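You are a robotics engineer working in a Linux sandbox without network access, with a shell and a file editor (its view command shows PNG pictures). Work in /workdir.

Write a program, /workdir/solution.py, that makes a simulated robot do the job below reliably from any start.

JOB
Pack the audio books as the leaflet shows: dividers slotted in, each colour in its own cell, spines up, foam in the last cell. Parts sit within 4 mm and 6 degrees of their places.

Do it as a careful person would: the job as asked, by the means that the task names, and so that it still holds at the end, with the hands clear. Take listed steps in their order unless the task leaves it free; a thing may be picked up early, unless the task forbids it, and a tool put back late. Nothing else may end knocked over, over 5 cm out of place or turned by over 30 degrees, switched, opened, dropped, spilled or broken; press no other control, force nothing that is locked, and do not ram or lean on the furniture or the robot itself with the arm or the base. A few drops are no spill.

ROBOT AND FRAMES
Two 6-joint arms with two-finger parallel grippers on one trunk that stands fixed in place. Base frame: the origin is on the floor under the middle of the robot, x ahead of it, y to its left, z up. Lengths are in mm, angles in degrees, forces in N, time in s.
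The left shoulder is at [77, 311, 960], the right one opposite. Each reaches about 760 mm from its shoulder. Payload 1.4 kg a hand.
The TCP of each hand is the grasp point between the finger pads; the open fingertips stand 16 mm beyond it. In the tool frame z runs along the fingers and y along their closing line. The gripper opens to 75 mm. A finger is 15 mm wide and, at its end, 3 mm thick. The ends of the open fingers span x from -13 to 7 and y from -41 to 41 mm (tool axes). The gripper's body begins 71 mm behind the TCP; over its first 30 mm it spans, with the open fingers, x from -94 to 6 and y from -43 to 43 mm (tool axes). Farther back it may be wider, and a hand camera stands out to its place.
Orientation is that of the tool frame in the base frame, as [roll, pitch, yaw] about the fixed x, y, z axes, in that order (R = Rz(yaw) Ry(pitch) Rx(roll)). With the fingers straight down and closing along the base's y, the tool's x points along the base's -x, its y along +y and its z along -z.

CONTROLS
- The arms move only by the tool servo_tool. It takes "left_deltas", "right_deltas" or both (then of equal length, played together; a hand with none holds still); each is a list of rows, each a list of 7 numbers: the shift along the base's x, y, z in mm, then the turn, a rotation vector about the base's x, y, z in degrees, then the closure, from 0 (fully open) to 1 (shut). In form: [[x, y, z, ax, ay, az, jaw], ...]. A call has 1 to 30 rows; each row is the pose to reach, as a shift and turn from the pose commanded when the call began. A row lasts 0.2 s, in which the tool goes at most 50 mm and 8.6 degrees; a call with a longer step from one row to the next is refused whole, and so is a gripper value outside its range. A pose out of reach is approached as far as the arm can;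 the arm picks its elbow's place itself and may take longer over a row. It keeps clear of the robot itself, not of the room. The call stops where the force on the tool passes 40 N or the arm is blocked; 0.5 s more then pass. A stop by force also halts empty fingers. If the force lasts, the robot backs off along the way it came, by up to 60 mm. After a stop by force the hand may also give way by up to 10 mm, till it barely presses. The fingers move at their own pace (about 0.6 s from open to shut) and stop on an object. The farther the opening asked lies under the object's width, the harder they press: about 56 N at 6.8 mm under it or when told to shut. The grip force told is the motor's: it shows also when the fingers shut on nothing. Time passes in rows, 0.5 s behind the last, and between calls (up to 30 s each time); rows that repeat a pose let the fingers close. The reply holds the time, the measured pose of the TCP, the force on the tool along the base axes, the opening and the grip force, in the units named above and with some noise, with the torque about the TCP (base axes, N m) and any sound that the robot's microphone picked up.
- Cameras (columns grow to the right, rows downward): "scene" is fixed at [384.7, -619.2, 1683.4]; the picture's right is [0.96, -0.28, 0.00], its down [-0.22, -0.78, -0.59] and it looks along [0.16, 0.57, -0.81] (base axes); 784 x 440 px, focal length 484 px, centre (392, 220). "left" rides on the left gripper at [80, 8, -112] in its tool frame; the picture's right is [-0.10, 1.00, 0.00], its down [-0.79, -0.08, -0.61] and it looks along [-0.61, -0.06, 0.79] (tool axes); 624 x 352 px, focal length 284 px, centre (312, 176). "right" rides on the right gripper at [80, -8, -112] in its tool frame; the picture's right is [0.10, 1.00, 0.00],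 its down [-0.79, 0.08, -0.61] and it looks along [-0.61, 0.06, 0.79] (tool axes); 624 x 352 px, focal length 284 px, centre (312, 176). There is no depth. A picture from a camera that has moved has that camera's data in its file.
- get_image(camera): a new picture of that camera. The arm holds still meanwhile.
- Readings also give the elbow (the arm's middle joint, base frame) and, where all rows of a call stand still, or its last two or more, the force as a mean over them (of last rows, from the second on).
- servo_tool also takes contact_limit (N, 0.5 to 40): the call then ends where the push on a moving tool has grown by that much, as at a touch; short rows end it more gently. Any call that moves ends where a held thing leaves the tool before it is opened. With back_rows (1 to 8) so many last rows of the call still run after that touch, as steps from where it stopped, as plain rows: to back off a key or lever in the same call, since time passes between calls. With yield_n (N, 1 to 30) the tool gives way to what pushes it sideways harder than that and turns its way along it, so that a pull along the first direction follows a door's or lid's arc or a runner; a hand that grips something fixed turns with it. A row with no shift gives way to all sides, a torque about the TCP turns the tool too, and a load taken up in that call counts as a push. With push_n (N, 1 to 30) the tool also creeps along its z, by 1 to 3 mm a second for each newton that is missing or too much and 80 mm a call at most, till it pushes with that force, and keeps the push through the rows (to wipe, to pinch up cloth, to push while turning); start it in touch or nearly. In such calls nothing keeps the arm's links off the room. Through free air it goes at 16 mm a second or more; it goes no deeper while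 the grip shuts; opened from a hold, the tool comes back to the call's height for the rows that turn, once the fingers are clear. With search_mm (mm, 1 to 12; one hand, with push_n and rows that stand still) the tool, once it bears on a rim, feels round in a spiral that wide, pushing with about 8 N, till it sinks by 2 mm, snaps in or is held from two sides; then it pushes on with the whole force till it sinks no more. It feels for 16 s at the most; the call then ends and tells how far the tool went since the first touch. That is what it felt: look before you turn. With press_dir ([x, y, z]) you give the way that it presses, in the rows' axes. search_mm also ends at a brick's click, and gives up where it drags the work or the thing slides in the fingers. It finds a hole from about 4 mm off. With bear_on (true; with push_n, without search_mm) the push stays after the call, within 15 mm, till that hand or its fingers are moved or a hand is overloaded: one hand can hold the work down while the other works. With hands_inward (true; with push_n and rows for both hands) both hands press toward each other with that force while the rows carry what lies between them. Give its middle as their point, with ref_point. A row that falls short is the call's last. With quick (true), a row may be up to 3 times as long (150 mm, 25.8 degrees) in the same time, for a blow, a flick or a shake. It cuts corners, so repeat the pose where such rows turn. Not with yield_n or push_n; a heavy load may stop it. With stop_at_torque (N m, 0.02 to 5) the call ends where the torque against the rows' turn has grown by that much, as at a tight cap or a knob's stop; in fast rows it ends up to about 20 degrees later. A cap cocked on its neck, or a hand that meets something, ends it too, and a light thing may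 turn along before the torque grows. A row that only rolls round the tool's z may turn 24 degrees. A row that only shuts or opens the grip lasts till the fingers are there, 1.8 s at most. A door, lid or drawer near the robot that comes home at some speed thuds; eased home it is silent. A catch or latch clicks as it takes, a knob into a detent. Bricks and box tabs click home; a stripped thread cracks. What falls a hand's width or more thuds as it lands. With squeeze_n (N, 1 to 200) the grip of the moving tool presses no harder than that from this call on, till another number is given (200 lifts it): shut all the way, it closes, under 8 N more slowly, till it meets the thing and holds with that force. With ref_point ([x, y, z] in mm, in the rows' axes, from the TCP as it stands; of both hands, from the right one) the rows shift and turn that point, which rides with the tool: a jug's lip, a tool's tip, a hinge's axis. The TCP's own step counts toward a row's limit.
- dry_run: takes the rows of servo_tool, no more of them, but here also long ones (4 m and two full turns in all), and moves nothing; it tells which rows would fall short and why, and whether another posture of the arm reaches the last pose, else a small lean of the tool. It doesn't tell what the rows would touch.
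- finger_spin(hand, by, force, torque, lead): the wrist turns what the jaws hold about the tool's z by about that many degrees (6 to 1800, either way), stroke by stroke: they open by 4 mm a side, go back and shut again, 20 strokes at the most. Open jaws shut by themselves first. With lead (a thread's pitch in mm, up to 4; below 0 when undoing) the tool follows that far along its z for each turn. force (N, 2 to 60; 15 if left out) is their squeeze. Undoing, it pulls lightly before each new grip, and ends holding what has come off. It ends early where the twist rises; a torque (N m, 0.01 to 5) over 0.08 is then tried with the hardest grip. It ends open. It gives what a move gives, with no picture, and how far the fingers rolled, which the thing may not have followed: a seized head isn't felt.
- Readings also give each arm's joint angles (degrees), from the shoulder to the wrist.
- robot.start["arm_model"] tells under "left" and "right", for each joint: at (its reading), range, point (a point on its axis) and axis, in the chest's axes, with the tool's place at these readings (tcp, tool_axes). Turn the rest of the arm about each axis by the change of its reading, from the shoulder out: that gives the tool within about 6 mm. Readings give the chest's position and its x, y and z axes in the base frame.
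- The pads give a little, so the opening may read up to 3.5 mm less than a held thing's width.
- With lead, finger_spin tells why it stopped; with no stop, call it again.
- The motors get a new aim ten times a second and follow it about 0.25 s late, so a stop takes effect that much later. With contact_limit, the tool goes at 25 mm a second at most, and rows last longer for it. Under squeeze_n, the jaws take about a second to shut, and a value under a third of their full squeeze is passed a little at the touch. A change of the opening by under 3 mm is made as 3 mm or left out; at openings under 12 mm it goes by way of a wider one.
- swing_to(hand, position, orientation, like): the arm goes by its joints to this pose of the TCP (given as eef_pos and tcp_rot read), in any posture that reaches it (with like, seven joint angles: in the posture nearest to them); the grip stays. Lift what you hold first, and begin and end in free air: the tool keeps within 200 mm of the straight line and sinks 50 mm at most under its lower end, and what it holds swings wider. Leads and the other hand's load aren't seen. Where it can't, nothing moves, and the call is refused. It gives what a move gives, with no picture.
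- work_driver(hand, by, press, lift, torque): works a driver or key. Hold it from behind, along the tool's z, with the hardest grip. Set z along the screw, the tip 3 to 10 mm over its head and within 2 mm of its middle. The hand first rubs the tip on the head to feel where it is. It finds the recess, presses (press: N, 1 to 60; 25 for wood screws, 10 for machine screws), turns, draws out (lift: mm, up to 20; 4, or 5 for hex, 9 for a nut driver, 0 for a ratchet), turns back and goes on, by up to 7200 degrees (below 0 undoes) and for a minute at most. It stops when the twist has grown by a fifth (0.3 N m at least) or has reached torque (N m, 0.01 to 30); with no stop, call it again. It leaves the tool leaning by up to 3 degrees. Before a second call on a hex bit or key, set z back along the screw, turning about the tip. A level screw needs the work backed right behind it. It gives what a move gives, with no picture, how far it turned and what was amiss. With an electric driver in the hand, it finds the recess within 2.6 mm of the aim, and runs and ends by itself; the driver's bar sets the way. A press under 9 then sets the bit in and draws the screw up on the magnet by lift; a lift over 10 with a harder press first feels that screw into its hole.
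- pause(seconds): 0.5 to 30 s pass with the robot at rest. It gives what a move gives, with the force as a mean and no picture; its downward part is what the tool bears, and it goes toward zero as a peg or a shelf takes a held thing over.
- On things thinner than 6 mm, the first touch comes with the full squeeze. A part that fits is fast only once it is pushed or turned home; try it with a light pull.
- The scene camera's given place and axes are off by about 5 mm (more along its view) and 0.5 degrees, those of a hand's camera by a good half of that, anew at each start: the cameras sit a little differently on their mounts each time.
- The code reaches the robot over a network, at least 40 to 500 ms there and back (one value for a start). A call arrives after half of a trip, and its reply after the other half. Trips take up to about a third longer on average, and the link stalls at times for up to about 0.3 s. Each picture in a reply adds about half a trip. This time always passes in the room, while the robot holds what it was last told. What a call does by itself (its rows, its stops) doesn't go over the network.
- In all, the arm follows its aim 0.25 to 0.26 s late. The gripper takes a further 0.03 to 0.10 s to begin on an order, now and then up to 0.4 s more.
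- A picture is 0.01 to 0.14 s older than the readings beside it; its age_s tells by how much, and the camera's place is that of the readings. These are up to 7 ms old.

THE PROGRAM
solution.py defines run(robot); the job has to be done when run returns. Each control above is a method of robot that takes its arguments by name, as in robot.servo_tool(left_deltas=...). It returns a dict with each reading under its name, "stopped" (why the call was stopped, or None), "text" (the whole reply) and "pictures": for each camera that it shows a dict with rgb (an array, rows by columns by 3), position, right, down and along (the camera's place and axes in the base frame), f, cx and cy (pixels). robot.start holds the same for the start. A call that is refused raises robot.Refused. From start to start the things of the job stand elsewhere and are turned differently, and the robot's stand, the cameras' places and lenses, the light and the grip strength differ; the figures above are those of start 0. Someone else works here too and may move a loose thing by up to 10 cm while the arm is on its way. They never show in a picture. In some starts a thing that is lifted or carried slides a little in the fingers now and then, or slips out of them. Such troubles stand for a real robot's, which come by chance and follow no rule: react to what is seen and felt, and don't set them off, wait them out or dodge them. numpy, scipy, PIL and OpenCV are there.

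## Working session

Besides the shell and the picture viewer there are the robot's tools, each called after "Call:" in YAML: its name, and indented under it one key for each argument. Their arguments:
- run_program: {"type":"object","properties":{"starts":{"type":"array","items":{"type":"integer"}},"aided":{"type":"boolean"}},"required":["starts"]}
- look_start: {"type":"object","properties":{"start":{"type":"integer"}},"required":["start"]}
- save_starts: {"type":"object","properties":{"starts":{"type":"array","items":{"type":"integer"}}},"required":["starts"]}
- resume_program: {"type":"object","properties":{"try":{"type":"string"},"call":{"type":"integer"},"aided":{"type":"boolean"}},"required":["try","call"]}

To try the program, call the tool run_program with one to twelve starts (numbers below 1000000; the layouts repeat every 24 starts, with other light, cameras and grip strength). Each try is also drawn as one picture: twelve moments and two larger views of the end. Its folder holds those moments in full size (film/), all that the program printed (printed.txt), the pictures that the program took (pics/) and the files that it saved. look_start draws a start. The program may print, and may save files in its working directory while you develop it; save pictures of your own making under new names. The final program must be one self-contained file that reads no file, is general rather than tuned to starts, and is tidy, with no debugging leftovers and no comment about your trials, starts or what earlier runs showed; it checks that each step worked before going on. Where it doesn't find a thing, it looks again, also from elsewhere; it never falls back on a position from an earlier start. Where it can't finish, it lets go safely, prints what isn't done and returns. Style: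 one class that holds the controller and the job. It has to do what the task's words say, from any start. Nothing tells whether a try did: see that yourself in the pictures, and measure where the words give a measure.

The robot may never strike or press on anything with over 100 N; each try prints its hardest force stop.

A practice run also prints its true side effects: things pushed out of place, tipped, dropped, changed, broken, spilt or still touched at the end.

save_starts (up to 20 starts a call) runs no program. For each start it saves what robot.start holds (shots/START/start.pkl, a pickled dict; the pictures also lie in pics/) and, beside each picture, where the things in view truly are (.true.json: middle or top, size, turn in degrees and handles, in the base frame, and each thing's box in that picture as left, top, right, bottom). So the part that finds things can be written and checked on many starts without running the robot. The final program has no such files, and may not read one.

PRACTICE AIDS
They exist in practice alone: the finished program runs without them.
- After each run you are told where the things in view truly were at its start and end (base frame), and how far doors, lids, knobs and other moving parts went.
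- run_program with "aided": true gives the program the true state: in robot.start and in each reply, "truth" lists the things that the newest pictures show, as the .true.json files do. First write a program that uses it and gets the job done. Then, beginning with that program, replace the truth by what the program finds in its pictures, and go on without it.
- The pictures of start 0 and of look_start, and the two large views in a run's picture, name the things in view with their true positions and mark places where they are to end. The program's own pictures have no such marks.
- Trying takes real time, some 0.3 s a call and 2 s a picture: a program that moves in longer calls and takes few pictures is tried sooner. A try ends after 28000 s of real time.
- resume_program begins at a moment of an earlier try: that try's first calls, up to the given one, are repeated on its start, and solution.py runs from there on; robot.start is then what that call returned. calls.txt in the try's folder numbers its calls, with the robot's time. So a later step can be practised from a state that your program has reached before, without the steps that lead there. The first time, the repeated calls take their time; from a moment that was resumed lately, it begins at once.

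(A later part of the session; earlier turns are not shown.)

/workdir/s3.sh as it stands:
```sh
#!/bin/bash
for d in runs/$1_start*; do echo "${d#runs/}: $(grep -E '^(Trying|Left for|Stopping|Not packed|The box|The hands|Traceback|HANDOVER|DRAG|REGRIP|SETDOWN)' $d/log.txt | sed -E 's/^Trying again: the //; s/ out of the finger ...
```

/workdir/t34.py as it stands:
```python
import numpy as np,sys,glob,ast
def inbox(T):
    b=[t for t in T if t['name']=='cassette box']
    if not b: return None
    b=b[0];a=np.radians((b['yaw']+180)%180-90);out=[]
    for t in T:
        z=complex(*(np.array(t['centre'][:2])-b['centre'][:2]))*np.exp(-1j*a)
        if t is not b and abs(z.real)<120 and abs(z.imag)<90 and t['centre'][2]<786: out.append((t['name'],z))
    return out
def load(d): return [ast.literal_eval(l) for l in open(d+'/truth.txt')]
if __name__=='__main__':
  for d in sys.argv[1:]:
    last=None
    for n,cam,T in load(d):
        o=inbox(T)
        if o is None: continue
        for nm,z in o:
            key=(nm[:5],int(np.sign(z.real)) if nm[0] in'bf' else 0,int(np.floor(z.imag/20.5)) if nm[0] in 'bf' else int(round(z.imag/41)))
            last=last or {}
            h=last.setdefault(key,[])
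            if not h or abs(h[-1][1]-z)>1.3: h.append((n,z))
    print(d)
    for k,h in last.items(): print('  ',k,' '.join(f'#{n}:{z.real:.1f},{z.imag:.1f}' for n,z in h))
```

Call:
run_program:
  starts: [456,457,458,459,460,461,462,463,464,465,466,475]
  aided: true

```text
start 456: the program ran to its end; ended at 1154 s after 529 calls; force stops 0; side effects: none; picture: runs/044_start456/film.png
truly, at the start (base frame, mm): cassette box middle [622.0, 27.0, 768.0], turned -96.0 degrees; comb divider middle [445.0, 392.0, 770.0], turned 0.0 degrees; cross divider middle [445.0, 432.0, 770.0], turned 0.0 degrees; cross divider middle [445.0, -332.0, 770.0], turned 0.0 degrees; cross divider middle [445.0, -372.0, 770.0], turned 0.0 degrees; boxed cassette middle [379.0, -205.0, 781.0], turned -90.0 degrees; boxed cassette middle [511.0, 345.0, 781.0], turned -90.0 degrees; boxed cassette middle [511.0, -285.0, 781.0], turned -90.0 degrees; boxed cassette middle [511.0, 305.0, 781.0], turned -90.0 degrees; boxed cassette middle [379.0, -245.0, 781.0], turned -90.0 degrees; boxed cassette middle [379.0, 345.0, 781.0], turned -90.0 degrees; boxed cassette middle [379.0, -285.0, 781.0], turned -90.0 degrees; boxed cassette middle [511.0, 265.0, 781.0], turned -90.0 degrees; boxed cassette middle [379.0, 305.0, 781.0], turned -90.0 degrees; boxed cassette middle [511.0, -205.0, 781.0], turned -90.0 degrees; boxed cassette middle [379.0, -165.0, 781.0], turned -90.0 degrees
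truly, at the end (base frame, mm): cassette box middle [415.0, -15.0, 768.0], turned -90.0 degrees; comb divider middle [417.0, -14.0, 773.0], turned -90.0 degrees; cross divider middle [416.0, -15.0, 773.0], turned 0.0 degrees; cross divider middle [416.0, -57.0, 773.0], turned 0.0 degrees; boxed cassette middle [473.0, 56.0, 784.0], turned -90.0 degrees; boxed cassette middle [474.0, 36.0, 784.0], turned -90.0 degrees; boxed cassette middle [474.0, 15.0, 784.0], turned -90.0 degrees; boxed cassette middle [475.0, -5.0, 784.0], turned -90.0 degrees; boxed cassette middle [474.0, -26.0, 784.0], turned -90.0 degrees; boxed cassette middle [475.0, -46.0, 784.0], turned -90.0 degrees; boxed cassette middle [475.0, -66.0, 784.0], turned -90.0 degrees; boxed cassette middle [473.0, -85.0, 784.0], turned -90.0 degrees; boxed cassette middle [358.0, 36.0, 784.0], turned -90.0 degrees; boxed cassette middle [359.0, 56.0, 784.0], turned -90.0 degrees; boxed cassette middle [358.0, -6.0, 784.0], turned -90.0 degrees; boxed cassette middle [358.0, 15.0, 784.0], turned -90.0 degrees

start 457: the program ran to its end; ended at 1113 s after 561 calls; force stops 0; side effects: none; picture: runs/044_start457/film.png
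truly, at the start (base frame, mm): cassette box middle [697.0, -3.0, 768.0], turned 92.0 degrees; comb divider middle [495.0, 392.0, 770.0], turned 0.0 degrees; cross divider middle [495.0, 432.0, 770.0], turned 0.0 degrees; cross divider middle [495.0, -332.0, 770.0], turned 0.0 degrees; cross divider middle [495.0, -372.0, 770.0], turned 0.0 degrees; boxed cassette middle [429.0, -205.0, 781.0], turned -90.0 degrees; boxed cassette middle [561.0, 345.0, 781.0], turned -90.0 degrees; boxed cassette middle [561.0, -285.0, 781.0], turned -90.0 degrees; boxed cassette middle [561.0, 305.0, 781.0], turned -90.0 degrees; boxed cassette middle [429.0, -245.0, 781.0], turned -90.0 degrees; boxed cassette middle [429.0, 345.0, 781.0], turned -90.0 degrees; boxed cassette middle [429.0, -285.0, 781.0], turned -90.0 degrees; boxed cassette middle [561.0, 265.0, 781.0], turned -90.0 degrees; boxed cassette middle [429.0, 305.0, 781.0], turned -90.0 degrees; boxed cassette middle [561.0, -205.0, 781.0], turned -90.0 degrees; boxed cassette middle [429.0, -165.0, 781.0], turned -90.0 degrees
truly, at the end (base frame, mm): cassette box middle [451.0, 0.0, 768.0], turned 90.0 degrees; comb divider middle [450.0, 1.0, 773.0], turned -90.0 degrees; boxed cassette middle [393.0, -71.0, 784.0], turned -90.0 degrees; boxed cassette middle [393.0, -52.0, 784.0], turned -90.0 degrees; boxed cassette middle [393.0, -30.0, 784.0], turned -90.0 degrees; boxed cassette middle [392.0, -10.0, 784.0], turned -90.0 degrees; boxed cassette middle [392.0, 12.0, 784.0], turned -90.0 degrees; boxed cassette middle [393.0, 30.0, 784.0], turned -90.0 degrees; boxed cassette middle [393.0, 52.0, 784.0], turned -89.0 degrees; boxed cassette middle [392.0, 69.0, 784.0], turned -90.0 degrees; boxed cassette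 middle [508.0, -51.0, 784.0], turned -90.0 degrees; boxed cassette middle [507.0, -70.0, 784.0], turned -90.0 degrees; boxed cassette middle [509.0, -9.0, 784.0], turned -90.0 degrees; boxed cassette middle [509.0, -29.0, 784.0], turned -90.0 degrees; boxed cassette middle [509.0, 32.0, 784.0], turned -89.0 degrees; boxed cassette middle [509.0, 11.0, 784.0], turned -90.0 degrees

start 458: the program ran to its end; ended at 1181 s after 630 calls; force stops 0; side effects: none; picture: runs/044_start458/film.png
truly, at the start (base frame, mm): cassette box middle [597.0, 65.0, 768.0], turned -87.0 degrees; comb divider middle [495.0, 441.0, 770.0], turned 0.0 degrees; cross divider middle [495.0, 481.0, 770.0], turned 0.0 degrees; cross divider middle [495.0, -282.0, 770.0], turned 0.0 degrees; cross divider middle [495.0, -322.0, 770.0], turned 0.0 degrees; boxed cassette middle [429.0, -155.0, 781.0], turned -90.0 degrees; boxed cassette middle [561.0, 394.0, 781.0], turned -90.0 degrees; boxed cassette middle [561.0, -235.0, 781.0], turned -90.0 degrees; boxed cassette middle [561.0, 354.0, 781.0], turned -90.0 degrees; boxed cassette middle [429.0, -195.0, 781.0], turned -90.0 degrees; boxed cassette middle [429.0, 394.0, 781.0], turned -90.0 degrees; boxed cassette middle [429.0, -235.0, 781.0], turned -90.0 degrees; boxed cassette middle [561.0, 314.0, 781.0], turned -90.0 degrees; boxed cassette middle [429.0, 354.0, 781.0], turned -90.0 degrees; boxed cassette middle [561.0, -155.0, 781.0], turned -90.0 degrees; boxed cassette middle [429.0, -115.0, 781.0], turned -90.0 degrees
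truly, at the end (base frame, mm): cassette box middle [454.0, 21.0, 768.0], turned -89.0 degrees; comb divider middle [455.0, 21.0, 773.0], turned -89.0 degrees; cross divider middle [454.0, 21.0, 773.0], turned 1.0 degrees; cross divider middle [456.0, -20.0, 773.0], turned 1.0 degrees; boxed cassette middle [511.0, 93.0, 784.0], turned -89.0 degrees; boxed cassette middle [512.0, 74.0, 784.0], turned -88.0 degrees; boxed cassette middle [513.0, 53.0, 784.0], turned -89.0 degrees; boxed cassette middle [513.0, 32.0, 784.0], turned -89.0 degrees; boxed cassette middle [512.0, 9.0, 784.0], turned -89.0 degrees; boxed cassette middle [513.0, -9.0, 784.0], turned -89.0 degrees; boxed cassette middle [514.0, -30.0, 784.0], turned -89.0 degrees; boxed cassette middle [514.0, -48.0, 784.0], turned -89.0 degrees; boxed cassette middle [397.0, 71.0, 784.0], turned -89.0 degrees; boxed cassette middle [395.0, 90.0, 784.0], turned -89.0 degrees; boxed cassette middle [396.0, 30.0, 784.0], turned -89.0 degrees; boxed cassette middle [396.0, 50.0, 784.0], turned -89.0 degrees

start 459: the program ran to its end; ended at 1157 s after 585 calls; force stops 0; side effects: none; picture: runs/044_start459/film.png
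truly, at the start (base frame, mm): cassette box middle [623.0, 49.0, 768.0], turned -101.0 degrees; comb divider middle [495.0, 392.0, 770.0], turned 0.0 degrees; cross divider middle [495.0, 432.0, 770.0], turned 0.0 degrees; cross divider middle [495.0, -332.0, 770.0], turned 0.0 degrees; cross divider middle [495.0, -372.0, 770.0], turned 0.0 degrees; boxed cassette middle [429.0, -205.0, 781.0], turned -90.0 degrees; boxed cassette middle [561.0, 345.0, 781.0], turned -90.0 degrees; boxed cassette middle [561.0, -285.0, 781.0], turned -90.0 degrees; boxed cassette middle [561.0, 305.0, 781.0], turned -90.0 degrees; boxed cassette middle [429.0, -245.0, 781.0], turned -90.0 degrees; boxed cassette middle [429.0, 345.0, 781.0], turned -90.0 degrees; boxed cassette middle [429.0, -285.0, 781.0], turned -90.0 degrees; boxed cassette middle [561.0, 265.0, 781.0], turned -90.0 degrees; boxed cassette middle [429.0, 305.0, 781.0], turned -90.0 degrees; boxed cassette middle [561.0, -205.0, 781.0], turned -90.0 degrees; boxed cassette middle [429.0, -165.0, 781.0], turned -90.0 degrees
truly, at the end (base frame, mm): cassette box middle [454.0, 7.0, 768.0], turned -89.0 degrees; comb divider middle [455.0, 6.0, 773.0], turned -88.0 degrees; cross divider middle [455.0, 7.0, 773.0], turned 1.0 degrees; cross divider middle [455.0, -35.0, 773.0], turned 1.0 degrees; boxed cassette middle [509.0, 78.0, 784.0], turned -89.0 degrees; boxed cassette middle [512.0, 60.0, 784.0], turned -89.0 degrees; boxed cassette middle [510.0, 38.0, 784.0], turned -89.0 degrees; boxed cassette middle [512.0, 18.0, 784.0], turned -89.0 degrees; boxed cassette middle [513.0, -5.0, 784.0], turned -89.0 degrees; boxed cassette middle [512.0, -23.0, 784.0], turned -89.0 degrees; boxed cassette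 middle [515.0, -45.0, 784.0], turned -89.0 degrees; boxed cassette middle [514.0, -62.0, 784.0], turned -89.0 degrees; boxed cassette middle [397.0, 57.0, 784.0], turned -89.0 degrees; boxed cassette middle [394.0, 76.0, 784.0], turned -88.0 degrees; boxed cassette middle [396.0, 15.0, 784.0], turned -89.0 degrees; boxed cassette middle [395.0, 36.0, 784.0], turned -89.0 degrees

start 460: the program ran to its end; ended at 1473 s after 718 calls; force stops 0; side effects: none; picture: runs/044_start460/film.png
truly, at the start (base frame, mm): cassette box middle [619.0, 57.0, 768.0], turned -78.0 degrees; comb divider middle [445.0, 442.0, 770.0], turned 0.0 degrees; cross divider middle [445.0, 482.0, 770.0], turned 0.0 degrees; cross divider middle [445.0, -282.0, 770.0], turned 0.0 degrees; cross divider middle [445.0, -322.0, 770.0], turned 0.0 degrees; boxed cassette middle [379.0, -155.0, 781.0], turned -90.0 degrees; boxed cassette middle [511.0, 395.0, 781.0], turned -90.0 degrees; boxed cassette middle [511.0, -235.0, 781.0], turned -90.0 degrees; boxed cassette middle [511.0, 355.0, 781.0], turned -90.0 degrees; boxed cassette middle [379.0, -195.0, 781.0], turned -90.0 degrees; boxed cassette middle [379.0, 395.0, 781.0], turned -90.0 degrees; boxed cassette middle [379.0, -235.0, 781.0], turned -90.0 degrees; boxed cassette middle [511.0, 315.0, 781.0], turned -90.0 degrees; boxed cassette middle [379.0, 355.0, 781.0], turned -90.0 degrees; boxed cassette middle [511.0, -155.0, 781.0], turned -90.0 degrees; boxed cassette middle [379.0, -115.0, 781.0], turned -90.0 degrees
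truly, at the end (base frame, mm): cassette box middle [403.0, 24.0, 768.0], turned -87.0 degrees; comb divider middle [404.0, 23.0, 773.0], turned -87.0 degrees; cross divider middle [406.0, -17.0, 773.0], turned 2.0 degrees; boxed cassette middle [457.0, 96.0, 784.0], turned -88.0 degrees; boxed cassette middle [459.0, 78.0, 784.0], turned -88.0 degrees; boxed cassette middle [458.0, 54.0, 784.0], turned -88.0 degrees; boxed cassette middle [461.0, 36.0, 784.0], turned -88.0 degrees; boxed cassette middle [462.0, 15.0, 784.0], turned -87.0 degrees; boxed cassette middle [463.0, -4.0, 784.0], turned -87.0 degrees; boxed cassette middle [464.0, -27.0, 784.0], turned -88.0 degrees; boxed cassette middle [464.0, -44.0, 784.0], turned -88.0 degrees; boxed cassette middle [345.0, 72.0, 784.0], turned -88.0 degrees; boxed cassette middle [342.0, 91.0, 784.0], turned -88.0 degrees; boxed cassette middle [345.0, 31.0, 784.0], turned -88.0 degrees; boxed cassette middle [343.0, 50.0, 784.0], turned -87.0 degrees; boxed cassette middle [349.0, -10.0, 784.0], turned -88.0 degrees

start 461: the program ran to its end; ended at 1298 s after 566 calls; force stops 0; side effects: none; picture: runs/044_start461/film.png
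truly, at the start (base frame, mm): cassette box middle [635.0, 62.0, 768.0], turned -108.0 degrees; comb divider middle [495.0, 442.0, 770.0], turned 0.0 degrees; cross divider middle [495.0, 482.0, 770.0], turned 0.0 degrees; cross divider middle [495.0, -282.0, 770.0], turned 0.0 degrees; cross divider middle [495.0, -322.0, 770.0], turned 0.0 degrees; boxed cassette middle [429.0, -155.0, 781.0], turned -90.0 degrees; boxed cassette middle [561.0, 395.0, 781.0], turned -90.0 degrees; boxed cassette middle [561.0, -235.0, 781.0], turned -90.0 degrees; boxed cassette middle [561.0, 355.0, 781.0], turned -90.0 degrees; boxed cassette middle [429.0, -195.0, 781.0], turned -90.0 degrees; boxed cassette middle [429.0, 395.0, 781.0], turned -90.0 degrees; boxed cassette middle [429.0, -235.0, 781.0], turned -90.0 degrees; boxed cassette middle [561.0, 315.0, 781.0], turned -90.0 degrees; boxed cassette middle [429.0, 355.0, 781.0], turned -90.0 degrees; boxed cassette middle [561.0, -155.0, 781.0], turned -90.0 degrees; boxed cassette middle [429.0, -115.0, 781.0], turned -90.0 degrees
truly, at the end (base frame, mm): cassette box middle [453.0, 23.0, 768.0], turned -88.0 degrees; comb divider middle [454.0, 23.0, 773.0], turned -88.0 degrees; cross divider middle [453.0, 22.0, 773.0], turned 2.0 degrees; cross divider middle [454.0, -19.0, 773.0], turned 2.0 degrees; boxed cassette middle [507.0, 96.0, 784.0], turned -88.0 degrees; boxed cassette middle [509.0, 76.0, 784.0], turned -88.0 degrees; boxed cassette middle [508.0, 54.0, 784.0], turned -88.0 degrees; boxed cassette middle [509.0, 34.0, 784.0], turned -88.0 degrees; boxed cassette middle [510.0, 13.0, 784.0], turned -88.0 degrees; boxed cassette middle [513.0, -7.0, 784.0], turned -88.0 degrees; boxed cassette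 middle [512.0, -28.0, 784.0], turned -88.0 degrees; boxed cassette middle [514.0, -46.0, 784.0], turned -88.0 degrees; boxed cassette middle [394.0, 73.0, 784.0], turned -88.0 degrees; boxed cassette middle [393.0, 91.0, 784.0], turned -88.0 degrees; boxed cassette middle [395.0, 31.0, 784.0], turned -88.0 degrees; boxed cassette middle [394.0, 52.0, 784.0], turned -88.0 degrees

start 462: the program ran to its end; ended at 1039 s after 536 calls; force stops 0; side effects: none; picture: runs/044_start462/film.png
truly, at the start (base frame, mm): cassette box middle [598.0, 40.0, 768.0], turned -106.0 degrees; comb divider middle [395.0, 392.0, 770.0], turned 0.0 degrees; cross divider middle [395.0, 432.0, 770.0], turned 0.0 degrees; cross divider middle [395.0, -332.0, 770.0], turned 0.0 degrees; cross divider middle [395.0, -372.0, 770.0], turned 0.0 degrees; boxed cassette middle [329.0, -205.0, 781.0], turned -90.0 degrees; boxed cassette middle [461.0, 345.0, 781.0], turned -90.0 degrees; boxed cassette middle [461.0, -285.0, 781.0], turned -90.0 degrees; boxed cassette middle [461.0, 305.0, 781.0], turned -90.0 degrees; boxed cassette middle [329.0, -245.0, 781.0], turned -90.0 degrees; boxed cassette middle [329.0, 345.0, 781.0], turned -90.0 degrees; boxed cassette middle [329.0, -285.0, 781.0], turned -90.0 degrees; boxed cassette middle [461.0, 265.0, 781.0], turned -90.0 degrees; boxed cassette middle [329.0, 305.0, 781.0], turned -90.0 degrees; boxed cassette middle [461.0, -205.0, 781.0], turned -90.0 degrees; boxed cassette middle [329.0, -165.0, 781.0], turned -90.0 degrees
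truly, at the end (base frame, mm): cassette box middle [417.0, 7.0, 768.0], turned -90.0 degrees; comb divider middle [417.0, 7.0, 773.0], turned -90.0 degrees; cross divider middle [418.0, 7.0, 773.0], turned 1.0 degrees; boxed cassette middle [475.0, 79.0, 784.0], turned -90.0 degrees; boxed cassette middle [476.0, 59.0, 784.0], turned -89.0 degrees; boxed cassette middle [476.0, 37.0, 784.0], turned -90.0 degrees; boxed cassette middle [476.0, 18.0, 784.0], turned -89.0 degrees; boxed cassette middle [476.0, -3.0, 784.0], turned -89.0 degrees; boxed cassette middle [477.0, -24.0, 784.0], turned -89.0 degrees; boxed cassette middle [477.0, -44.0, 784.0], turned -90.0 degrees; boxed cassette middle [475.0, -63.0, 784.0], turned -89.0 degrees; boxed cassette middle [358.0, 58.0, 784.0], turned -90.0 degrees; boxed cassette middle [358.0, 78.0, 784.0], turned -90.0 degrees; boxed cassette middle [360.0, 16.0, 784.0], turned -89.0 degrees; boxed cassette middle [358.0, 36.0, 784.0], turned -89.0 degrees; boxed cassette middle [360.0, -25.0, 784.0], turned -89.0 degrees

start 463: the program ran to its end; ended at 1120 s after 565 calls; force stops 0; side effects: none; picture: runs/044_start463/film.png
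truly, at the start (base frame, mm): cassette box middle [646.0, 90.0, 768.0], turned -89.0 degrees; comb divider middle [495.0, 442.0, 770.0], turned 0.0 degrees; cross divider middle [495.0, 482.0, 770.0], turned 0.0 degrees; cross divider middle [495.0, -282.0, 770.0], turned 0.0 degrees; cross divider middle [495.0, -322.0, 770.0], turned 0.0 degrees; boxed cassette middle [429.0, -155.0, 781.0], turned -90.0 degrees; boxed cassette middle [561.0, 395.0, 781.0], turned -90.0 degrees; boxed cassette middle [561.0, -235.0, 781.0], turned -90.0 degrees; boxed cassette middle [561.0, 355.0, 781.0], turned -90.0 degrees; boxed cassette middle [429.0, -195.0, 781.0], turned -90.0 degrees; boxed cassette middle [429.0, 395.0, 781.0], turned -90.0 degrees; boxed cassette middle [429.0, -235.0, 781.0], turned -90.0 degrees; boxed cassette middle [561.0, 315.0, 781.0], turned -90.0 degrees; boxed cassette middle [429.0, 355.0, 781.0], turned -90.0 degrees; boxed cassette middle [561.0, -155.0, 781.0], turned -90.0 degrees; boxed cassette middle [429.0, -115.0, 781.0], turned -90.0 degrees
truly, at the end (base frame, mm): cassette box middle [454.0, 21.0, 768.0], turned -89.0 degrees; comb divider middle [456.0, 22.0, 773.0], turned -89.0 degrees; cross divider middle [454.0, 21.0, 773.0], turned 1.0 degrees; cross divider middle [456.0, -21.0, 773.0], turned 1.0 degrees; boxed cassette middle [511.0, 90.0, 784.0], turned -89.0 degrees; boxed cassette middle [512.0, 73.0, 784.0], turned -89.0 degrees; boxed cassette middle [512.0, 52.0, 784.0], turned -88.0 degrees; boxed cassette middle [513.0, 32.0, 784.0], turned -89.0 degrees; boxed cassette middle [513.0, 11.0, 784.0], turned -88.0 degrees; boxed cassette middle [514.0, -9.0, 784.0], turned -89.0 degrees; boxed cassette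 middle [515.0, -30.0, 784.0], turned -88.0 degrees; boxed cassette middle [513.0, -48.0, 784.0], turned -89.0 degrees; boxed cassette middle [395.0, 71.0, 784.0], turned -89.0 degrees; boxed cassette middle [396.0, 90.0, 784.0], turned -89.0 degrees; boxed cassette middle [398.0, 29.0, 784.0], turned -89.0 degrees; boxed cassette middle [398.0, 50.0, 784.0], turned -88.0 degrees

start 464: the program ran to its end; ended at 1357 s after 563 calls; force stops 0; side effects: none; picture: runs/044_start464/film.png
truly, at the start (base frame, mm): cassette box middle [589.0, 17.0, 768.0], turned -97.0 degrees; comb divider middle [395.0, 392.0, 770.0], turned 0.0 degrees; cross divider middle [395.0, 432.0, 770.0], turned 0.0 degrees; cross divider middle [395.0, -332.0, 770.0], turned 0.0 degrees; cross divider middle [395.0, -372.0, 770.0], turned 0.0 degrees; boxed cassette middle [329.0, -205.0, 781.0], turned -90.0 degrees; boxed cassette middle [461.0, 345.0, 781.0], turned -90.0 degrees; boxed cassette middle [461.0, -285.0, 781.0], turned -90.0 degrees; boxed cassette middle [461.0, 305.0, 781.0], turned -90.0 degrees; boxed cassette middle [329.0, -245.0, 781.0], turned -90.0 degrees; boxed cassette middle [329.0, 345.0, 781.0], turned -90.0 degrees; boxed cassette middle [329.0, -285.0, 781.0], turned -90.0 degrees; boxed cassette middle [461.0, 265.0, 781.0], turned -90.0 degrees; boxed cassette middle [329.0, 305.0, 781.0], turned -90.0 degrees; boxed cassette middle [461.0, -205.0, 781.0], turned -90.0 degrees; boxed cassette middle [329.0, -165.0, 781.0], turned -90.0 degrees
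truly, at the end (base frame, mm): cassette box middle [414.0, 9.0, 768.0], turned -89.0 degrees; comb divider middle [416.0, 10.0, 773.0], turned -89.0 degrees; cross divider middle [414.0, 9.0, 773.0], turned 1.0 degrees; cross divider middle [415.0, -32.0, 773.0], turned 1.0 degrees; boxed cassette middle [471.0, 81.0, 784.0], turned -89.0 degrees; boxed cassette middle [473.0, 62.0, 784.0], turned -89.0 degrees; boxed cassette middle [473.0, 40.0, 784.0], turned -89.0 degrees; boxed cassette middle [472.0, 21.0, 784.0], turned -89.0 degrees; boxed cassette middle [473.0, -1.0, 784.0], turned -89.0 degrees; boxed cassette middle [472.0, -21.0, 784.0], turned -89.0 degrees; boxed cassette middle [473.0, -43.0, 784.0], turned -89.0 degrees; boxed cassette middle [475.0, -60.0, 784.0], turned -89.0 degrees; boxed cassette middle [358.0, 60.0, 784.0], turned -89.0 degrees; boxed cassette middle [356.0, 79.0, 784.0], turned -89.0 degrees; boxed cassette middle [356.0, 18.0, 784.0], turned -89.0 degrees; boxed cassette middle [356.0, 39.0, 784.0], turned -89.0 degrees

start 465: the program ran to its end; ended at 1060 s after 531 calls; force stops 0; side effects: none; picture: runs/044_start465/film.png
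truly, at the start (base frame, mm): cassette box middle [647.0, 32.0, 768.0], turned 87.0 degrees; comb divider middle [495.0, 392.0, 770.0], turned 0.0 degrees; cross divider middle [495.0, 432.0, 770.0], turned 0.0 degrees; cross divider middle [495.0, -332.0, 770.0], turned 0.0 degrees; cross divider middle [495.0, -372.0, 770.0], turned 0.0 degrees; boxed cassette middle [429.0, -205.0, 781.0], turned -90.0 degrees; boxed cassette middle [561.0, 345.0, 781.0], turned -90.0 degrees; boxed cassette middle [561.0, -285.0, 781.0], turned -90.0 degrees; boxed cassette middle [561.0, 305.0, 781.0], turned -90.0 degrees; boxed cassette middle [429.0, -245.0, 781.0], turned -90.0 degrees; boxed cassette middle [429.0, 345.0, 781.0], turned -90.0 degrees; boxed cassette middle [429.0, -285.0, 781.0], turned -90.0 degrees; boxed cassette middle [561.0, 265.0, 781.0], turned -90.0 degrees; boxed cassette middle [429.0, 305.0, 781.0], turned -90.0 degrees; boxed cassette middle [561.0, -205.0, 781.0], turned -90.0 degrees; boxed cassette middle [429.0, -165.0, 781.0], turned -90.0 degrees
truly, at the end (base frame, mm): cassette box middle [451.0, 4.0, 768.0], turned 90.0 degrees; comb divider middle [449.0, 5.0, 773.0], turned -90.0 degrees; cross divider middle [449.0, 45.0, 773.0], turned 0.0 degrees; cross divider middle [450.0, 5.0, 773.0], turned 0.0 degrees; cross divider middle [451.0, -36.0, 773.0], turned 0.0 degrees; boxed cassette middle [393.0, -66.0, 784.0], turned -90.0 degrees; boxed cassette middle [392.0, -46.0, 784.0], turned -90.0 degrees; boxed cassette middle [391.0, -25.0, 784.0], turned -90.0 degrees; boxed cassette middle [391.0, -5.0, 784.0], turned -90.0 degrees; boxed cassette middle [392.0, 16.0, 784.0], turned -90.0 degrees; boxed cassette middle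 [392.0, 34.0, 784.0], turned -90.0 degrees; boxed cassette middle [391.0, 55.0, 784.0], turned -90.0 degrees; boxed cassette middle [392.0, 72.0, 784.0], turned -90.0 degrees; boxed cassette middle [507.0, -46.0, 784.0], turned -90.0 degrees; boxed cassette middle [508.0, -66.0, 784.0], turned -90.0 degrees; boxed cassette middle [509.0, -5.0, 784.0], turned -90.0 degrees

start 466: the program ran to its end; ended at 1181 s after 579 calls; force stops 0; side effects: none; picture: runs/044_start466/film.png
truly, at the start (base frame, mm): cassette box middle [636.0, 51.0, 768.0], turned -91.0 degrees; comb divider middle [495.0, 442.0, 770.0], turned 0.0 degrees; cross divider middle [495.0, 482.0, 770.0], turned 0.0 degrees; cross divider middle [495.0, -282.0, 770.0], turned 0.0 degrees; cross divider middle [495.0, -322.0, 770.0], turned 0.0 degrees; boxed cassette middle [429.0, -155.0, 781.0], turned -90.0 degrees; boxed cassette middle [561.0, 395.0, 781.0], turned -90.0 degrees; boxed cassette middle [561.0, -235.0, 781.0], turned -90.0 degrees; boxed cassette middle [561.0, 355.0, 781.0], turned -90.0 degrees; boxed cassette middle [429.0, -195.0, 781.0], turned -90.0 degrees; boxed cassette middle [429.0, 395.0, 781.0], turned -90.0 degrees; boxed cassette middle [429.0, -235.0, 781.0], turned -90.0 degrees; boxed cassette middle [561.0, 315.0, 781.0], turned -90.0 degrees; boxed cassette middle [429.0, 355.0, 781.0], turned -90.0 degrees; boxed cassette middle [561.0, -155.0, 781.0], turned -90.0 degrees; boxed cassette middle [429.0, -115.0, 781.0], turned -90.0 degrees
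truly, at the end (base frame, mm): cassette box middle [450.0, 26.0, 768.0], turned -90.0 degrees; comb divider middle [451.0, 27.0, 773.0], turned -90.0 degrees; cross divider middle [451.0, 26.0, 773.0], turned 0.0 degrees; cross divider middle [450.0, -15.0, 773.0], turned 1.0 degrees; boxed cassette middle [508.0, 97.0, 784.0], turned -89.0 degrees; boxed cassette middle [509.0, 79.0, 784.0], turned -89.0 degrees; boxed cassette middle [508.0, 57.0, 784.0], turned -89.0 degrees; boxed cassette middle [508.0, 37.0, 784.0], turned -90.0 degrees; boxed cassette middle [508.0, 16.0, 784.0], turned -90.0 degrees; boxed cassette middle [509.0, -4.0, 784.0], turned -89.0 degrees; boxed cassette middle [510.0, -25.0, 784.0], turned -90.0 degrees; boxed cassette middle [508.0, -44.0, 784.0], turned -90.0 degrees; boxed cassette middle [393.0, 78.0, 784.0], turned -90.0 degrees; boxed cassette middle [391.0, 96.0, 784.0], turned -90.0 degrees; boxed cassette middle [392.0, 36.0, 784.0], turned -90.0 degrees; boxed cassette middle [393.0, 56.0, 784.0], turned -90.0 degrees

start 475: the program ran to its end; ended at 1297 s after 671 calls; force stops 0; side effects: none; picture: runs/044_start475/film.png
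truly, at the start (base frame, mm): cassette box middle [598.0, 53.0, 768.0], turned 79.0 degrees; comb divider middle [445.0, 442.0, 770.0], turned 0.0 degrees; cross divider middle [445.0, 482.0, 770.0], turned 0.0 degrees; cross divider middle [445.0, -282.0, 770.0], turned 0.0 degrees; cross divider middle [445.0, -322.0, 770.0], turned 0.0 degrees; boxed cassette middle [379.0, -155.0, 781.0], turned -90.0 degrees; boxed cassette middle [511.0, 395.0, 781.0], turned -90.0 degrees; boxed cassette middle [511.0, -235.0, 781.0], turned -90.0 degrees; boxed cassette middle [511.0, 355.0, 781.0], turned -90.0 degrees; boxed cassette middle [379.0, -195.0, 781.0], turned -90.0 degrees; boxed cassette middle [379.0, 395.0, 781.0], turned -90.0 degrees; boxed cassette middle [379.0, -235.0, 781.0], turned -90.0 degrees; boxed cassette middle [511.0, 315.0, 781.0], turned -90.0 degrees; boxed cassette middle [379.0, 355.0, 781.0], turned -90.0 degrees; boxed cassette middle [511.0, -155.0, 781.0], turned -90.0 degrees; boxed cassette middle [379.0, -115.0, 781.0], turned -90.0 degrees
truly, at the end (base frame, mm): cassette box middle [422.0, 22.0, 768.0], turned 91.0 degrees; comb divider middle [421.0, 22.0, 773.0], turned -89.0 degrees; cross divider middle [421.0, 64.0, 773.0], turned 2.0 degrees; cross divider middle [422.0, 23.0, 773.0], turned 1.0 degrees; boxed cassette middle [364.0, -48.0, 784.0], turned -88.0 degrees; boxed cassette middle [364.0, -31.0, 784.0], turned -89.0 degrees; boxed cassette middle [364.0, -10.0, 784.0], turned -88.0 degrees; boxed cassette middle [364.0, 11.0, 784.0], turned -89.0 degrees; boxed cassette middle [363.0, 35.0, 784.0], turned -88.0 degrees; boxed cassette middle [363.0, 52.0, 784.0], turned -88.0 degrees; boxed cassette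 middle [362.0, 73.0, 784.0], turned -88.0 degrees; boxed cassette middle [361.0, 91.0, 784.0], turned -88.0 degrees; boxed cassette middle [480.0, -27.0, 784.0], turned -89.0 degrees; boxed cassette middle [481.0, -47.0, 784.0], turned -89.0 degrees; boxed cassette middle [481.0, 14.0, 784.0], turned -89.0 degrees; boxed cassette middle [481.0, -6.0, 784.0], turned -89.0 degrees
```

```bash
cd /workdir && ./s3.sh 044 | cut -c1-260; python3 t35.py runs/044_start4* > v/t35.txt; grep '<<<' v/t35.txt; echo; awk '$5>-9' v/t35.txt | grep -v '<<<' | awk '{print $5}' | sort -n | tr '\n' ' '
cat > t37.py <<'EOF'
import numpy as np,sys
from t34 import inbox,load
R=[]
for d in sys.argv[1:]:
    last={}
    for n,c,T in load(d):
        for nm,z in inbox(T) or []:
            if nm[:5] in('boxed','foam '): last[(nm[:4],int(np.sign(z.real)),int(np.floor(z.imag/20.5)) if nm[0]=='b' else 0)]=z
    for k,z in last.items():
        cy=np.round((z.imag-20.5)/41)*41+20.5
        R.append((int(d[-3:]),k[0]=='foam',abs(z.real)-57.9,abs(z.imag-cy),z.real,z.imag))
R=np.array(R);np.set_printoptions(precision=1,suppress=True)
C=R[R[:,1]==0];print(len(C),'x',np.percentile(C[:,2],[0,2,10,50,90,98,100]),'y',np.percentile(C[:,3],[0,2,10,50,90,98,100]))
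for nom in (8.5,9,9.5): print(nom,np.sort(np.hypot(C[:,2],C[:,3]-nom))[-8:])
print(C[np.argsort(-np.hypot(C[:,2],C[:,3]-9.25))[:6]]);print(R[R[:,1]==1])
EOF
python3 t37.py runs/044_start4*; python3 t37.py runs/043_start4*
```

```text
044_start456: OK;
044_start457: SETDOWN foam;OK;
044_start458: red doesn't go down;fingers don't get down to the foam;far end of the foam doesn't go in;OK;
044_start459: right rack isn't where it was;far end of the green doesn't go in;purple slipped;OK;
044_start460: 9 cross divider caught on the rim;Left for later: the cross divider caught on the rim;SETDOWN cross;fingers missed the cross divider;HANDOVER cross;REGRIP cross;white doesn't sit in its place;OK;
044_start461: 2 far end of the foam doesn't go in;OK;
044_start462: OK;
044_start463: SETDOWN foam;OK;
044_start464: blue slipped;white slipped;OK;
044_start465: OK;
044_start466: SETDOWN foam;OK;
044_start475: blue slipped;2 white caught on the rim;far end of the white doesn't go in;Left for later: the white caught on the rim;right hand doesn't get to its place;SETDOWN white;right hand doesn't get to its place;green caught on the rim;OK;
456 red    195 tips 5.7 bottom 23.5 (glide 24.0) y seen 70.0 true 71.0 moved [-3] <<<
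457 yellow 249 tips 6.7 bottom 27.0 (glide 27.5) y seen -29.8 true -30.0 moved [0, 0, 2] <<<
458 yellow 275 tips 7.1 bottom 27.7 (glide 27.6) y seen 31.5 true 31.0 moved [0, 1, -2] <<<
459 red    207 tips 8.9 bottom 29.4 (glide 28.9) y seen 69.8 true 70.0 moved [-3] <<<
459 yellow 259 tips 6.3 bottom 24.0 (glide 23.4) y seen 29.9 true 30.0 moved [0, 0, -3] <<<
460 yellow 406 tips 7.0 bottom 23.6 (glide 23.6) y seen 28.0 true 27.1 moved [0, 0, -3] <<<
461 yellow 253 tips 8.1 bottom 24.0 (glide 23.3) y seen 28.4 true 29.1 moved [0, 0, -2] <<<
461 blue   307 tips 6.7 bottom 25.0 (glide 24.9) y seen -11.1 true -12.0 moved [0, 0, -2] <<<
462 yellow 247 tips 7.6 bottom 23.5 (glide 23.2) y seen 29.3 true 30.0 moved [0, 0, -2] <<<
462 blue   296 tips 6.9 bottom 23.8 (glide 23.4) y seen -11.4 true -10.0 moved [0, 0, -2] <<<
463 red    201 tips 7.2 bottom 27.0 (glide 27.6) y seen 70.2 true 68.0 moved [-5] <<<
463 yellow 254 tips 8.1 bottom 25.2 (glide 25.0) y seen 30.2 true 30.0 moved [0, 0, -3] <<<
463 green  409 tips 6.1 bottom 24.7 (glide 24.6) y seen 71.1 true 70.0 moved [-2] <<<
464 yellow 241 tips 7.4 bottom 24.7 (glide 24.2) y seen 28.7 true 30.0 moved [0, 0, -2] <<<
464 blue   306 tips 5.6 bottom 20.9 (glide 20.5) y seen -10.6 true -11.0 moved [0, 0, -2] <<<
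465 red    194 tips 7.5 bottom 23.5 (glide 23.4) y seen -71.0 true -70.0 moved [2] <<<
465 white  343 tips 4.7 bottom 17.6 (glide 18.5) y seen 51.0 true 50.0 moved [0, -1, -3] <<<
466 blue   301 tips 7.3 bottom 24.4 (glide 25.0) y seen -10.1 true -10.0 moved [0, 0, -2] <<<
475 white  635 tips 9.0 bottom 23.9 (glide 24.0) y seen 51.1 true 52.0 moved [0, 0, 4] <<<

-8.8 -8.6 -8.1 -7.8 2.2 3.9 4.5 4.9 5.6 5.8 6.0 6.1 6.2 6.3 6.3 6.3 6.3 6.3 6.4 6.5 6.6 6.7 6.7 6.7 6.8 6.8 6.9 6.9 6.9 7.0 7.0 7.0 7.0 7.1 7.1 7.1 7.1 7.1 7.2 7.2 7.3 7.3 7.4 7.4 7.4 7.4 7.5 7.5 7.6 7.7 7.7 7.7 7.7 7.7 7.7 7.7 7.8 7.8 7.9 7.9 8.1 8.1 8.1 8.2 8.4 8.6 8.6 8.7 8.9 8.9 9.0 9.1 9.1 9.2 9.3 9.8 10.0 10.4 10.9 11.0 11.1 132 x [-2.8 -2.  -1.4  0.3  1.9  2.1  2.2] y [ 6.5  6.5  8.5  9.5 11.4 11.5 11.6]
8.5 [3.1 3.2 3.2 3.2 3.3 3.6 3.7 3.7]
9 [2.8 2.8 2.8 2.9 2.9 3.1 3.3 3.3]
9.5 [2.8 2.8 2.9 2.9 3.  3.1 3.2 3.2]
[[465.    0.    2.1  11.5 -60.   -9. ]
 [463.    0.   -2.   11.5 -55.9   9. ]
 [460.    0.   -1.4   6.6  56.5  27.1]
 [465.    0.    1.1   6.5 -59.   68. ]
 [465.    0.   -1.9  11.5  56.  -50. ]
 [475.    0.    0.9   6.5 -58.8  14. ]]
[]
137 x [-3.9 -2.6 -1.   0.6  1.6  2.2  2.6] y [ 4.5  6.2  7.5  9.5 10.9 11.8 12.5]
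8.5 [3.4 3.6 3.6 4.  4.  4.1 4.1 4.5]
9 [3.5 3.5 3.5 3.6 3.6 3.9 4.1 4.6]
9.5 [3.1 3.1 3.7 3.8 3.9 4.  4.1 5.1]
[[446.    0.    1.1   4.5 -59.  -25. ]
 [446.    0.   -3.9   9.5  54.  -52. ]
 [446.    0.    2.1  12.5 -60.   -8. ]
 [447.    0.    0.9   5.5  58.8 -67. ]
 [451.    0.   -0.1   5.5 -57.8  67. ]
 [449.    0.   -2.5   6.6  55.4 -68.1]]
[]
```

```bash
cd /workdir && cp -r src src_v7 && grep -v '^      ' runs/044_start460/log.txt | sed -n 1,110p | cut -c1-170
```

```text
   place rack [456. 350.] -4 0.37
   place rack [ 452. -230.] 0 0.39
   place box [630.  40.] 10 0.87
   place foam [545. 200.] -10 0.94
SURVEY box [629.8  38.6  11.6] foam [546.5 202.8 -12. ] 0.54 pur pur whi gre yel blu red com cro ora red gre blu ora whi yel cro cro foa
WALL left [-25.   85.3  50.4   0.  150.    0. ] 8/8 from [629.8  38.6  11.6] #29
   closed 10.8
LABEL -1 box [411.2   7.4   1.6] #50
GRIP comb divider left at=[-62.    0.   46.8] tilt=8 lean=0 roll=0 open=22 serves=True cost=8 #50
   closed 2.1
   glide [-23.  420.6 122.4] [143.8 412.9 123.2] #57
   seen [ 0.9 87.1 85.1] [ -0.2 -79.8  90.2] in hand [-64.4  -0.2  43.9  -0.1 168.    0.1] #60
   settle [-0.4 82.6 62.3] [ -0.7 -83.5  79.9] #62
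   glide [-0.1 82.7 47.2] [ -0.3 -83.3  65.3] #63
   seen [-0.5 84.  47.1] [ -0.4 -82.1  64.8] in hand [-64.4  -0.2  43.1  -0.1 168.2   0.1] #65
   glide [ 0.8 83.6 45.4] [ -0.  -83.4  46.1] #66
   seen [ 0.8 82.8 45.2] [ -0.2 -84.2  46.2] in hand [-66.   -0.2  42.7  -0.1 168.5   0.2] #68
   glide [-0.6 82.3 11.2] [ -0.3 -84.7  11.9] #69
   seen [-0.7 82.6 11.2] [ -0.4 -84.4  11.2] in hand [-66.6  -0.2  42.4  -0.2 168.5   0.2] #71
INSPECT comb divider m=0.72 [ 0.2 -0.1  0.3 -0.5 -0.4  0.3] True #75
GRIP cross divider left at=[-68.    0.   46.8] tilt=8 lean=0 roll=0 open=22 serves=True cost=8 #75
   closed 1.9
   glide [-52.7 460.4 123.9] [182.  450.  124.8] #82
   seen [-123.6   40.    87.5] [111.2  38.7  77. ] in hand [-69.6  -0.1  51.   -0.1 165.5   0.2] #85
   settle [-116.4   41.6   61. ] [117.9  41.5  79.1] #89
   glide [-117.4   41.4   46.3] [117.   41.   63.9] #90
   seen [-116.5   42.    45. ] [117.7  42.   64.6] in hand [-69.9  -0.2  52.1  -0.  165.9   0.5] #92
   glide [-117.6   41.    43. ] [117.4  41.9  43.5] #93
   seen [-117.9   40.1   42. ] [117.1  40.6  44.1] in hand [-69.9  -0.4  53.1   0.1 166.2   0.9] #95
   glide [-116.    40.8   10.7] [119.   41.1  11.7] #96
   seen [-117.5   40.6   12.2] [117.5  40.1  11.2] in hand [-69.   -0.6  52.2   0.1 165.7   1.4] #98
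INSPECT cross divider m=0.75 [ 1.4 -0.8  1.7 -3.1  0.5  0.6] True #102
GRIP cross divider right at=[-68.    0.   46.8] tilt=8 lean=0 roll=0 open=22 serves=True cost=8 #102
   closed 2.1
   glide [ -89.  -300.7  122.6] [ 145.7 -313.3  124.3] #109
   seen [-115.3   -1.1   86.3] [119.7  -1.4  92.8] in hand [-75.2   0.2  45.6   0.1 170.2  -0.2] #112
   settle [-117.5    0.4   60.3] [116.9   0.7  78.1] #113
   glide [-116.7   -0.3   56.9] [117.6   0.1  74.7] #114
   wiggle [-116.6    0.1   57. ] [117.6   1.2  75.7] #115
   seen [-117.8    0.2   56.5] [116.4   2.   76.2] in hand [-75.1   0.3  45.1   0.1 170.5  -0.3] #117
Trying again: the cross divider caught on the rim
   glide [-117.7    0.3  122. ] [116.5   2.3 141.9] #118
   seen [-117.8   -0.9   87.9] [116.6   0.7 104.5] in hand [-75.3   0.3  45.1   0.2 170.4  -0.4] #121
   settle [-117.9   -0.2   60.8] [116.6   0.9  77.1] #122
   glide [-118.4   -0.4   56.6] [116.    0.4  73.3] #123
   wiggle [-119.1    0.4   56.7] [115.2   1.5  73.8] #124
   seen [-118.5   -0.9   56.6] [115.9  -0.   73.6] in hand [-75.2   0.3  44.9   0.2 170.2  -0.5] #126
Trying again: the cross divider caught on the rim
   glide [-117.8   -1.   120.2] [116.5  -0.5 137.8] #127
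   seen [-116.8   -1.7   84.4] [117.4  -1.3 103.1] in hand [-75.4   0.3  45.3   0.3 170.3  -0.5] #130
   settle [-115.1   -0.3   61.2] [119.2  -1.   79.4] #132
   glide [-116.8   -0.    56.1] [117.4   0.1  74.7] #133
   wiggle [-116.9    1.5   56.5] [117.3   1.6  76.3] #134
   seen [-117.1    1.3   56.1] [116.8   1.7  78.1] in hand [-75.    0.4  45.    0.3 170.7  -0.5] #136
Trying again: the cross divider caught on the rim
   glide [-115.9    2.9  123. ] [118.    3.5 145.8] #137
   seen [-118.4    0.2   87.7] [116.1   1.3 103.9] in hand [-75.3   0.4  45.1   0.3 170.3  -0.5] #140
   settle [-117.7   -0.1   60.9] [116.6   1.1  78.9] #142
   glide [-116.6   -0.2   56.3] [117.7  -0.1  74.7] #143
   wiggle [-117.2    1.    56.3] [117.    1.4  76.3] #144
   seen [-116.7   -0.    56.4] [117.4   0.1  78. ] in hand [-75.2   0.4  44.7   0.3 170.6  -0.6] #146
Trying again: the cross divider caught on the rim
   glide [-115.2    1.2  123.2] [118.7   1.2 145.8] #147
   seen [-117.9   -0.7   85.3] [116.7  -0.1  99.8] in hand [-75.4   0.4  44.8   0.4 169.7  -0.6] #150
   settle [-116.9    0.    61.1] [117.4  -0.4  78.6] #151
   glide [-117.8   -0.4   56.8] [116.6  -0.4  74.3] #152
   wiggle [-117.7   -0.2   57. ] [116.6   0.4  75.3] #153
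   seen [-116.8   -0.9   56.5] [117.2  -0.7  77.9] in hand [-75.1   0.4  44.8   0.4 170.4  -0.6] #155
Trying again: the cross divider caught on the rim
   glide [-115.7    0.1  122.3] [118.3   0.  144.7] #156
   seen [-117.2   -1.3   85.1] [117.   -0.6 103.6] in hand [-75.1   0.4  45.2   0.4 170.2  -0.6] #159
   settle [-117.     0.2   59.6] [117.2  -0.6  77.9] #160
   glide [-116.7   -0.1   56.3] [117.6   1.3  74.7] #161
   wiggle [-116.4    0.5   56.3] [117.8   2.7  75.9] #162
   seen [-117.     0.9   56.7] [117.1   3.6  76.2] in hand [-75.3   0.4  44.7   0.5 170.2  -0.7] #164
Trying again: the cross divider caught on the rim
   glide [-116.4    1.7  123.4] [117.7   4.5 144. ] #165
   seen [-117.3   -0.6   86.2] [116.9  -0.4 104.9] in hand [-75.    0.4  45.    0.5 170.3  -0.7] #168
   settle [-116.2    0.1   61.3] [118.1   0.1  79.5] #169
   glide [-117.3   -0.3   56.3] [117.    0.6  74. ] #170
   wiggle [-117.3    0.7   56.5] [117.    1.8  74.6] #171
   seen [-117.1    0.2   56.7] [117.2   1.3  74.5] in hand [-75.3   0.4  44.6   0.6 170.2  -0.8] #173
Trying again: the cross divider caught on the rim
   glide [-117.4    0.8  121.8] [116.8   2.1 140.1] #174
   seen [-117.5   -1.8   85.4] [116.7  -2.1 104.4] in hand [-75.2   0.4  44.9   0.6 170.3  -0.8] #177
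   settle [-116.9   -0.3   61.3] [117.5  -1.   78.8] #178
   glide [-117.1   -0.6   56.4] [117.3   0.5  74.3] #179
   wiggle [-116.7    0.5   56.6] [117.4   1.9  76.2] #180
   seen [-117.4    1.    56.8] [116.8   2.6  76.5] in hand [-75.3   0.4  44.5   0.6 170.2  -0.8] #182
Trying again: the cross divider caught on the rim
   glide [-116.8    1.7  121.9] [117.3   3.3 142.2] #183
   seen [-117.     0.3   85.1] [117.1   0.1 104.7] in hand [-74.6   0.4  44.8   0.7 170.6  -0.8] #186
   settle [-116.9   -0.2   60.2] [117.4  -0.7  78.3] #187
   glide [-117.6    0.2   56. ] [116.7   0.9  74. ] #188
   wiggle [-116.8    1.9   56. ] [117.4   2.9  74.9] #189
   seen [-116.3    1.2   56.9] [118.1   2.1  74.1] in hand [-75.2   0.4  44.3   0.7 170.1  -0.8] #191
Trying again: the cross divider caught on the rim
   glide [-116.     1.2  122.6] [118.3   1.8 140.4] #192
   seen [-114.5   -0.7   86.5] [119.7  -1.1 104.9] in hand [-74.9   0.3  44.8   0.7 170.1  -0.8] #195
   settle [-115.5   -0.6   62.7] [118.8  -1.2  81.4] #197
   glide [-116.8    0.7   56.6] [117.4   0.6  76. ] #198
   wiggle [-116.1    0.6   56.9] [118.    1.1  77.6] #199
   seen [-116.2    0.9   56.5] [117.7   1.6  79.2] in hand [-74.9   0.3  44.6   0.8 170.4  -0.8] #201
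Left for later: the cross divider caught on the rim
   glide [-115.6    0.9  121.7] [118.2   1.5 145.5] #202
   settle [-153.5  124.4   25.2] [ 81.4 117.2  25.5] #208
   glide [-150.5  126.3    0.8] [ 84.4 118.9   4.4] #209
SETDOWN cross divider [372.6 126.8 740.    0.    0.    0. ] #211
GRIP cross divider right at=[-68.    0.   46.8] tilt=8 lean=0 roll=0 open=22 serves=True cost=8 #211
   closed 2.1
```

```bash
cd /workdir && grep -n "#11[2-7]" -B5 runs/044_start460/log.txt | cut -c1-150 | head -50; python3 - <<'EOF'
from t34 import *
for n,c,T in load('runs/044_start460'):
    if 100<n<137:
        b=[t for t in T if t['name']=='cassette box']
        print(n,c,[(t['centre'],t['yaw'],t['tilt']) for t in T if t['name'] in('cassette box','cross divider','comb divider')])
EOF
```

```text
141-   glide [ -89.  -300.7  122.6] [ 145.7 -313.3  124.3] #109
142-      fit 97 view 40 left boxx3 m=0.66 z=2.8
143-      fit 98 view 41 right boxx3 m=0.58 z=4.1
144-      fit 99 view 41 right crossx1 m=0.74 z=1.5
145-      fit 100 view 40 left crossx1 m=0.61 z=2.1
146:   seen [-115.3   -1.1   86.3] [119.7  -1.4  92.8] in hand [-75.2   0.2  45.6   0.1 170.2  -0.2] #112
147-      try [ 1.1  0.4  0.6 -0.1  0.  -0.1] [ 0.2  0.1  0.7  0.  -0.1 -0. ]
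148:   settle [-117.5    0.4   60.3] [116.9   0.7  78.1] #113
149:   glide [-116.7   -0.3   56.9] [117.6   0.1  74.7] #114
150:   wiggle [-116.6    0.1   57. ] [117.6   1.2  75.7] #115
151-      fit 101 view 42 left boxx3 m=0.59 z=1.7
152-      fit 102 view 43 right boxx3 m=0.57 z=3.0
153-      fit 103 view 43 right crossx1 m=0.79 z=0.4
154-      fit 104 view 42 left crossx1 m=0.45 z=0.8
155:   seen [-117.8    0.2   56.5] [116.4   2.   76.2] in hand [-75.1   0.3  45.1   0.1 170.5  -0.3] #117
101 right [([403.0, 24.0, 768.0], -87.0, 0), ([403.0, 24.0, 773.0], -87.0, 0), ([402.0, 65.0, 773.0], 3.0, 0), ([445.0, -282.0, 770.0], 0.0, 3), ([445.0, -322.0, 770.0], 0.0, 3)]
102 left [([403.0, 24.0, 768.0], -87.0, 0), ([403.0, 24.0, 773.0], -87.0, 0), ([402.0, 65.0, 773.0], 3.0, 0), ([445.0, -282.0, 770.0], 0.0, 3), ([445.0, -322.0, 770.0], 0.0, 3)]
105 right [([403.0, 24.0, 768.0], -87.0, 0), ([403.0, 24.0, 773.0], -87.0, 0), ([402.0, 65.0, 773.0], 3.0, 0), ([445.0, -282.0, 770.0], 0.0, 3), ([445.0, -322.0, 770.0], 0.0, 3)]
111 left [([403.0, 24.0, 768.0], -87.0, 0), ([403.0, 24.0, 773.0], -87.0, 0), ([402.0, 65.0, 773.0], 3.0, 0), ([400.0, 22.0, 852.0], 3.0, 1), ([445.0, -323.0, 770.0], 0.0, 3)]
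112 right [([403.0, 24.0, 768.0], -87.0, 0), ([403.0, 24.0, 773.0], -87.0, 0), ([402.0, 65.0, 773.0], 3.0, 0), ([400.0, 22.0, 852.0], 3.0, 1), ([445.0, -323.0, 770.0], 0.0, 3)]
116 left [([403.0, 24.0, 768.0], -87.0, 0), ([403.0, 24.0, 773.0], -87.0, 0), ([402.0, 65.0, 773.0], 3.0, 0), ([396.0, 24.0, 829.0], 3.0, 4), ([445.0, -323.0, 770.0], 0.0, 3)]
117 right [([403.0, 24.0, 768.0], -87.0, 0), ([403.0, 24.0, 773.0], -87.0, 0), ([402.0, 65.0, 773.0], 3.0, 0), ([396.0, 24.0, 829.0], 3.0, 4), ([445.0, -323.0, 770.0], 0.0, 3)]
120 left [([403.0, 24.0, 768.0], -87.0, 0), ([403.0, 24.0, 773.0], -87.0, 0), ([402.0, 65.0, 773.0], 3.0, 0), ([396.0, 23.0, 859.0], 3.0, 3), ([445.0, -323.0, 770.0], 0.0, 3)]
121 right [([403.0, 24.0, 768.0], -87.0, 0), ([403.0, 24.0, 773.0], -87.0, 0), ([402.0, 65.0, 773.0], 3.0, 0), ([396.0, 23.0, 859.0], 3.0, 3), ([445.0, -323.0, 770.0], 0.0, 3)]
125 left [([403.0, 24.0, 768.0], -87.0, 0), ([403.0, 24.0, 773.0], -87.0, 0), ([402.0, 65.0, 773.0], 3.0, 0), ([396.0, 22.0, 828.0], 3.0, 4), ([445.0, -323.0, 770.0], 0.0, 3)]
126 right [([403.0, 24.0, 768.0], -87.0, 0), ([403.0, 24.0, 773.0], -87.0, 0), ([402.0, 65.0, 773.0], 3.0, 0), ([396.0, 22.0, 828.0], 3.0, 4), ([445.0, -323.0, 770.0], 0.0, 3)]
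129 left [([403.0, 24.0, 768.0], -87.0, 0), ([403.0, 24.0, 773.0], -87.0, 0), ([402.0, 65.0, 773.0], 3.0, 0), ([397.0, 21.0, 857.0], 3.0, 4), ([445.0, -323.0, 770.0], 0.0, 3)]
130 right [([403.0, 24.0, 768.0], -87.0, 0), ([403.0, 24.0, 773.0], -87.0, 0), ([402.0, 65.0, 773.0], 3.0, 0), ([397.0, 21.0, 857.0], 3.0, 4), ([445.0, -323.0, 770.0], 0.0, 3)]
135 left [([403.0, 24.0, 768.0], -87.0, 0), ([403.0, 24.0, 773.0], -87.0, 0), ([402.0, 65.0, 773.0], 3.0, 0), ([396.0, 24.0, 829.0], 3.0, 4), ([445.0, -323.0, 770.0], 0.0, 3)]
136 right [([403.0, 24.0, 768.0], -87.0, 0), ([403.0, 24.0, 773.0], -87.0, 0), ([402.0, 65.0, 773.0], 3.0, 0), ([396.0, 24.0, 829.0], 3.0, 4), ([445.0, -323.0, 770.0], 0.0, 3)]
```

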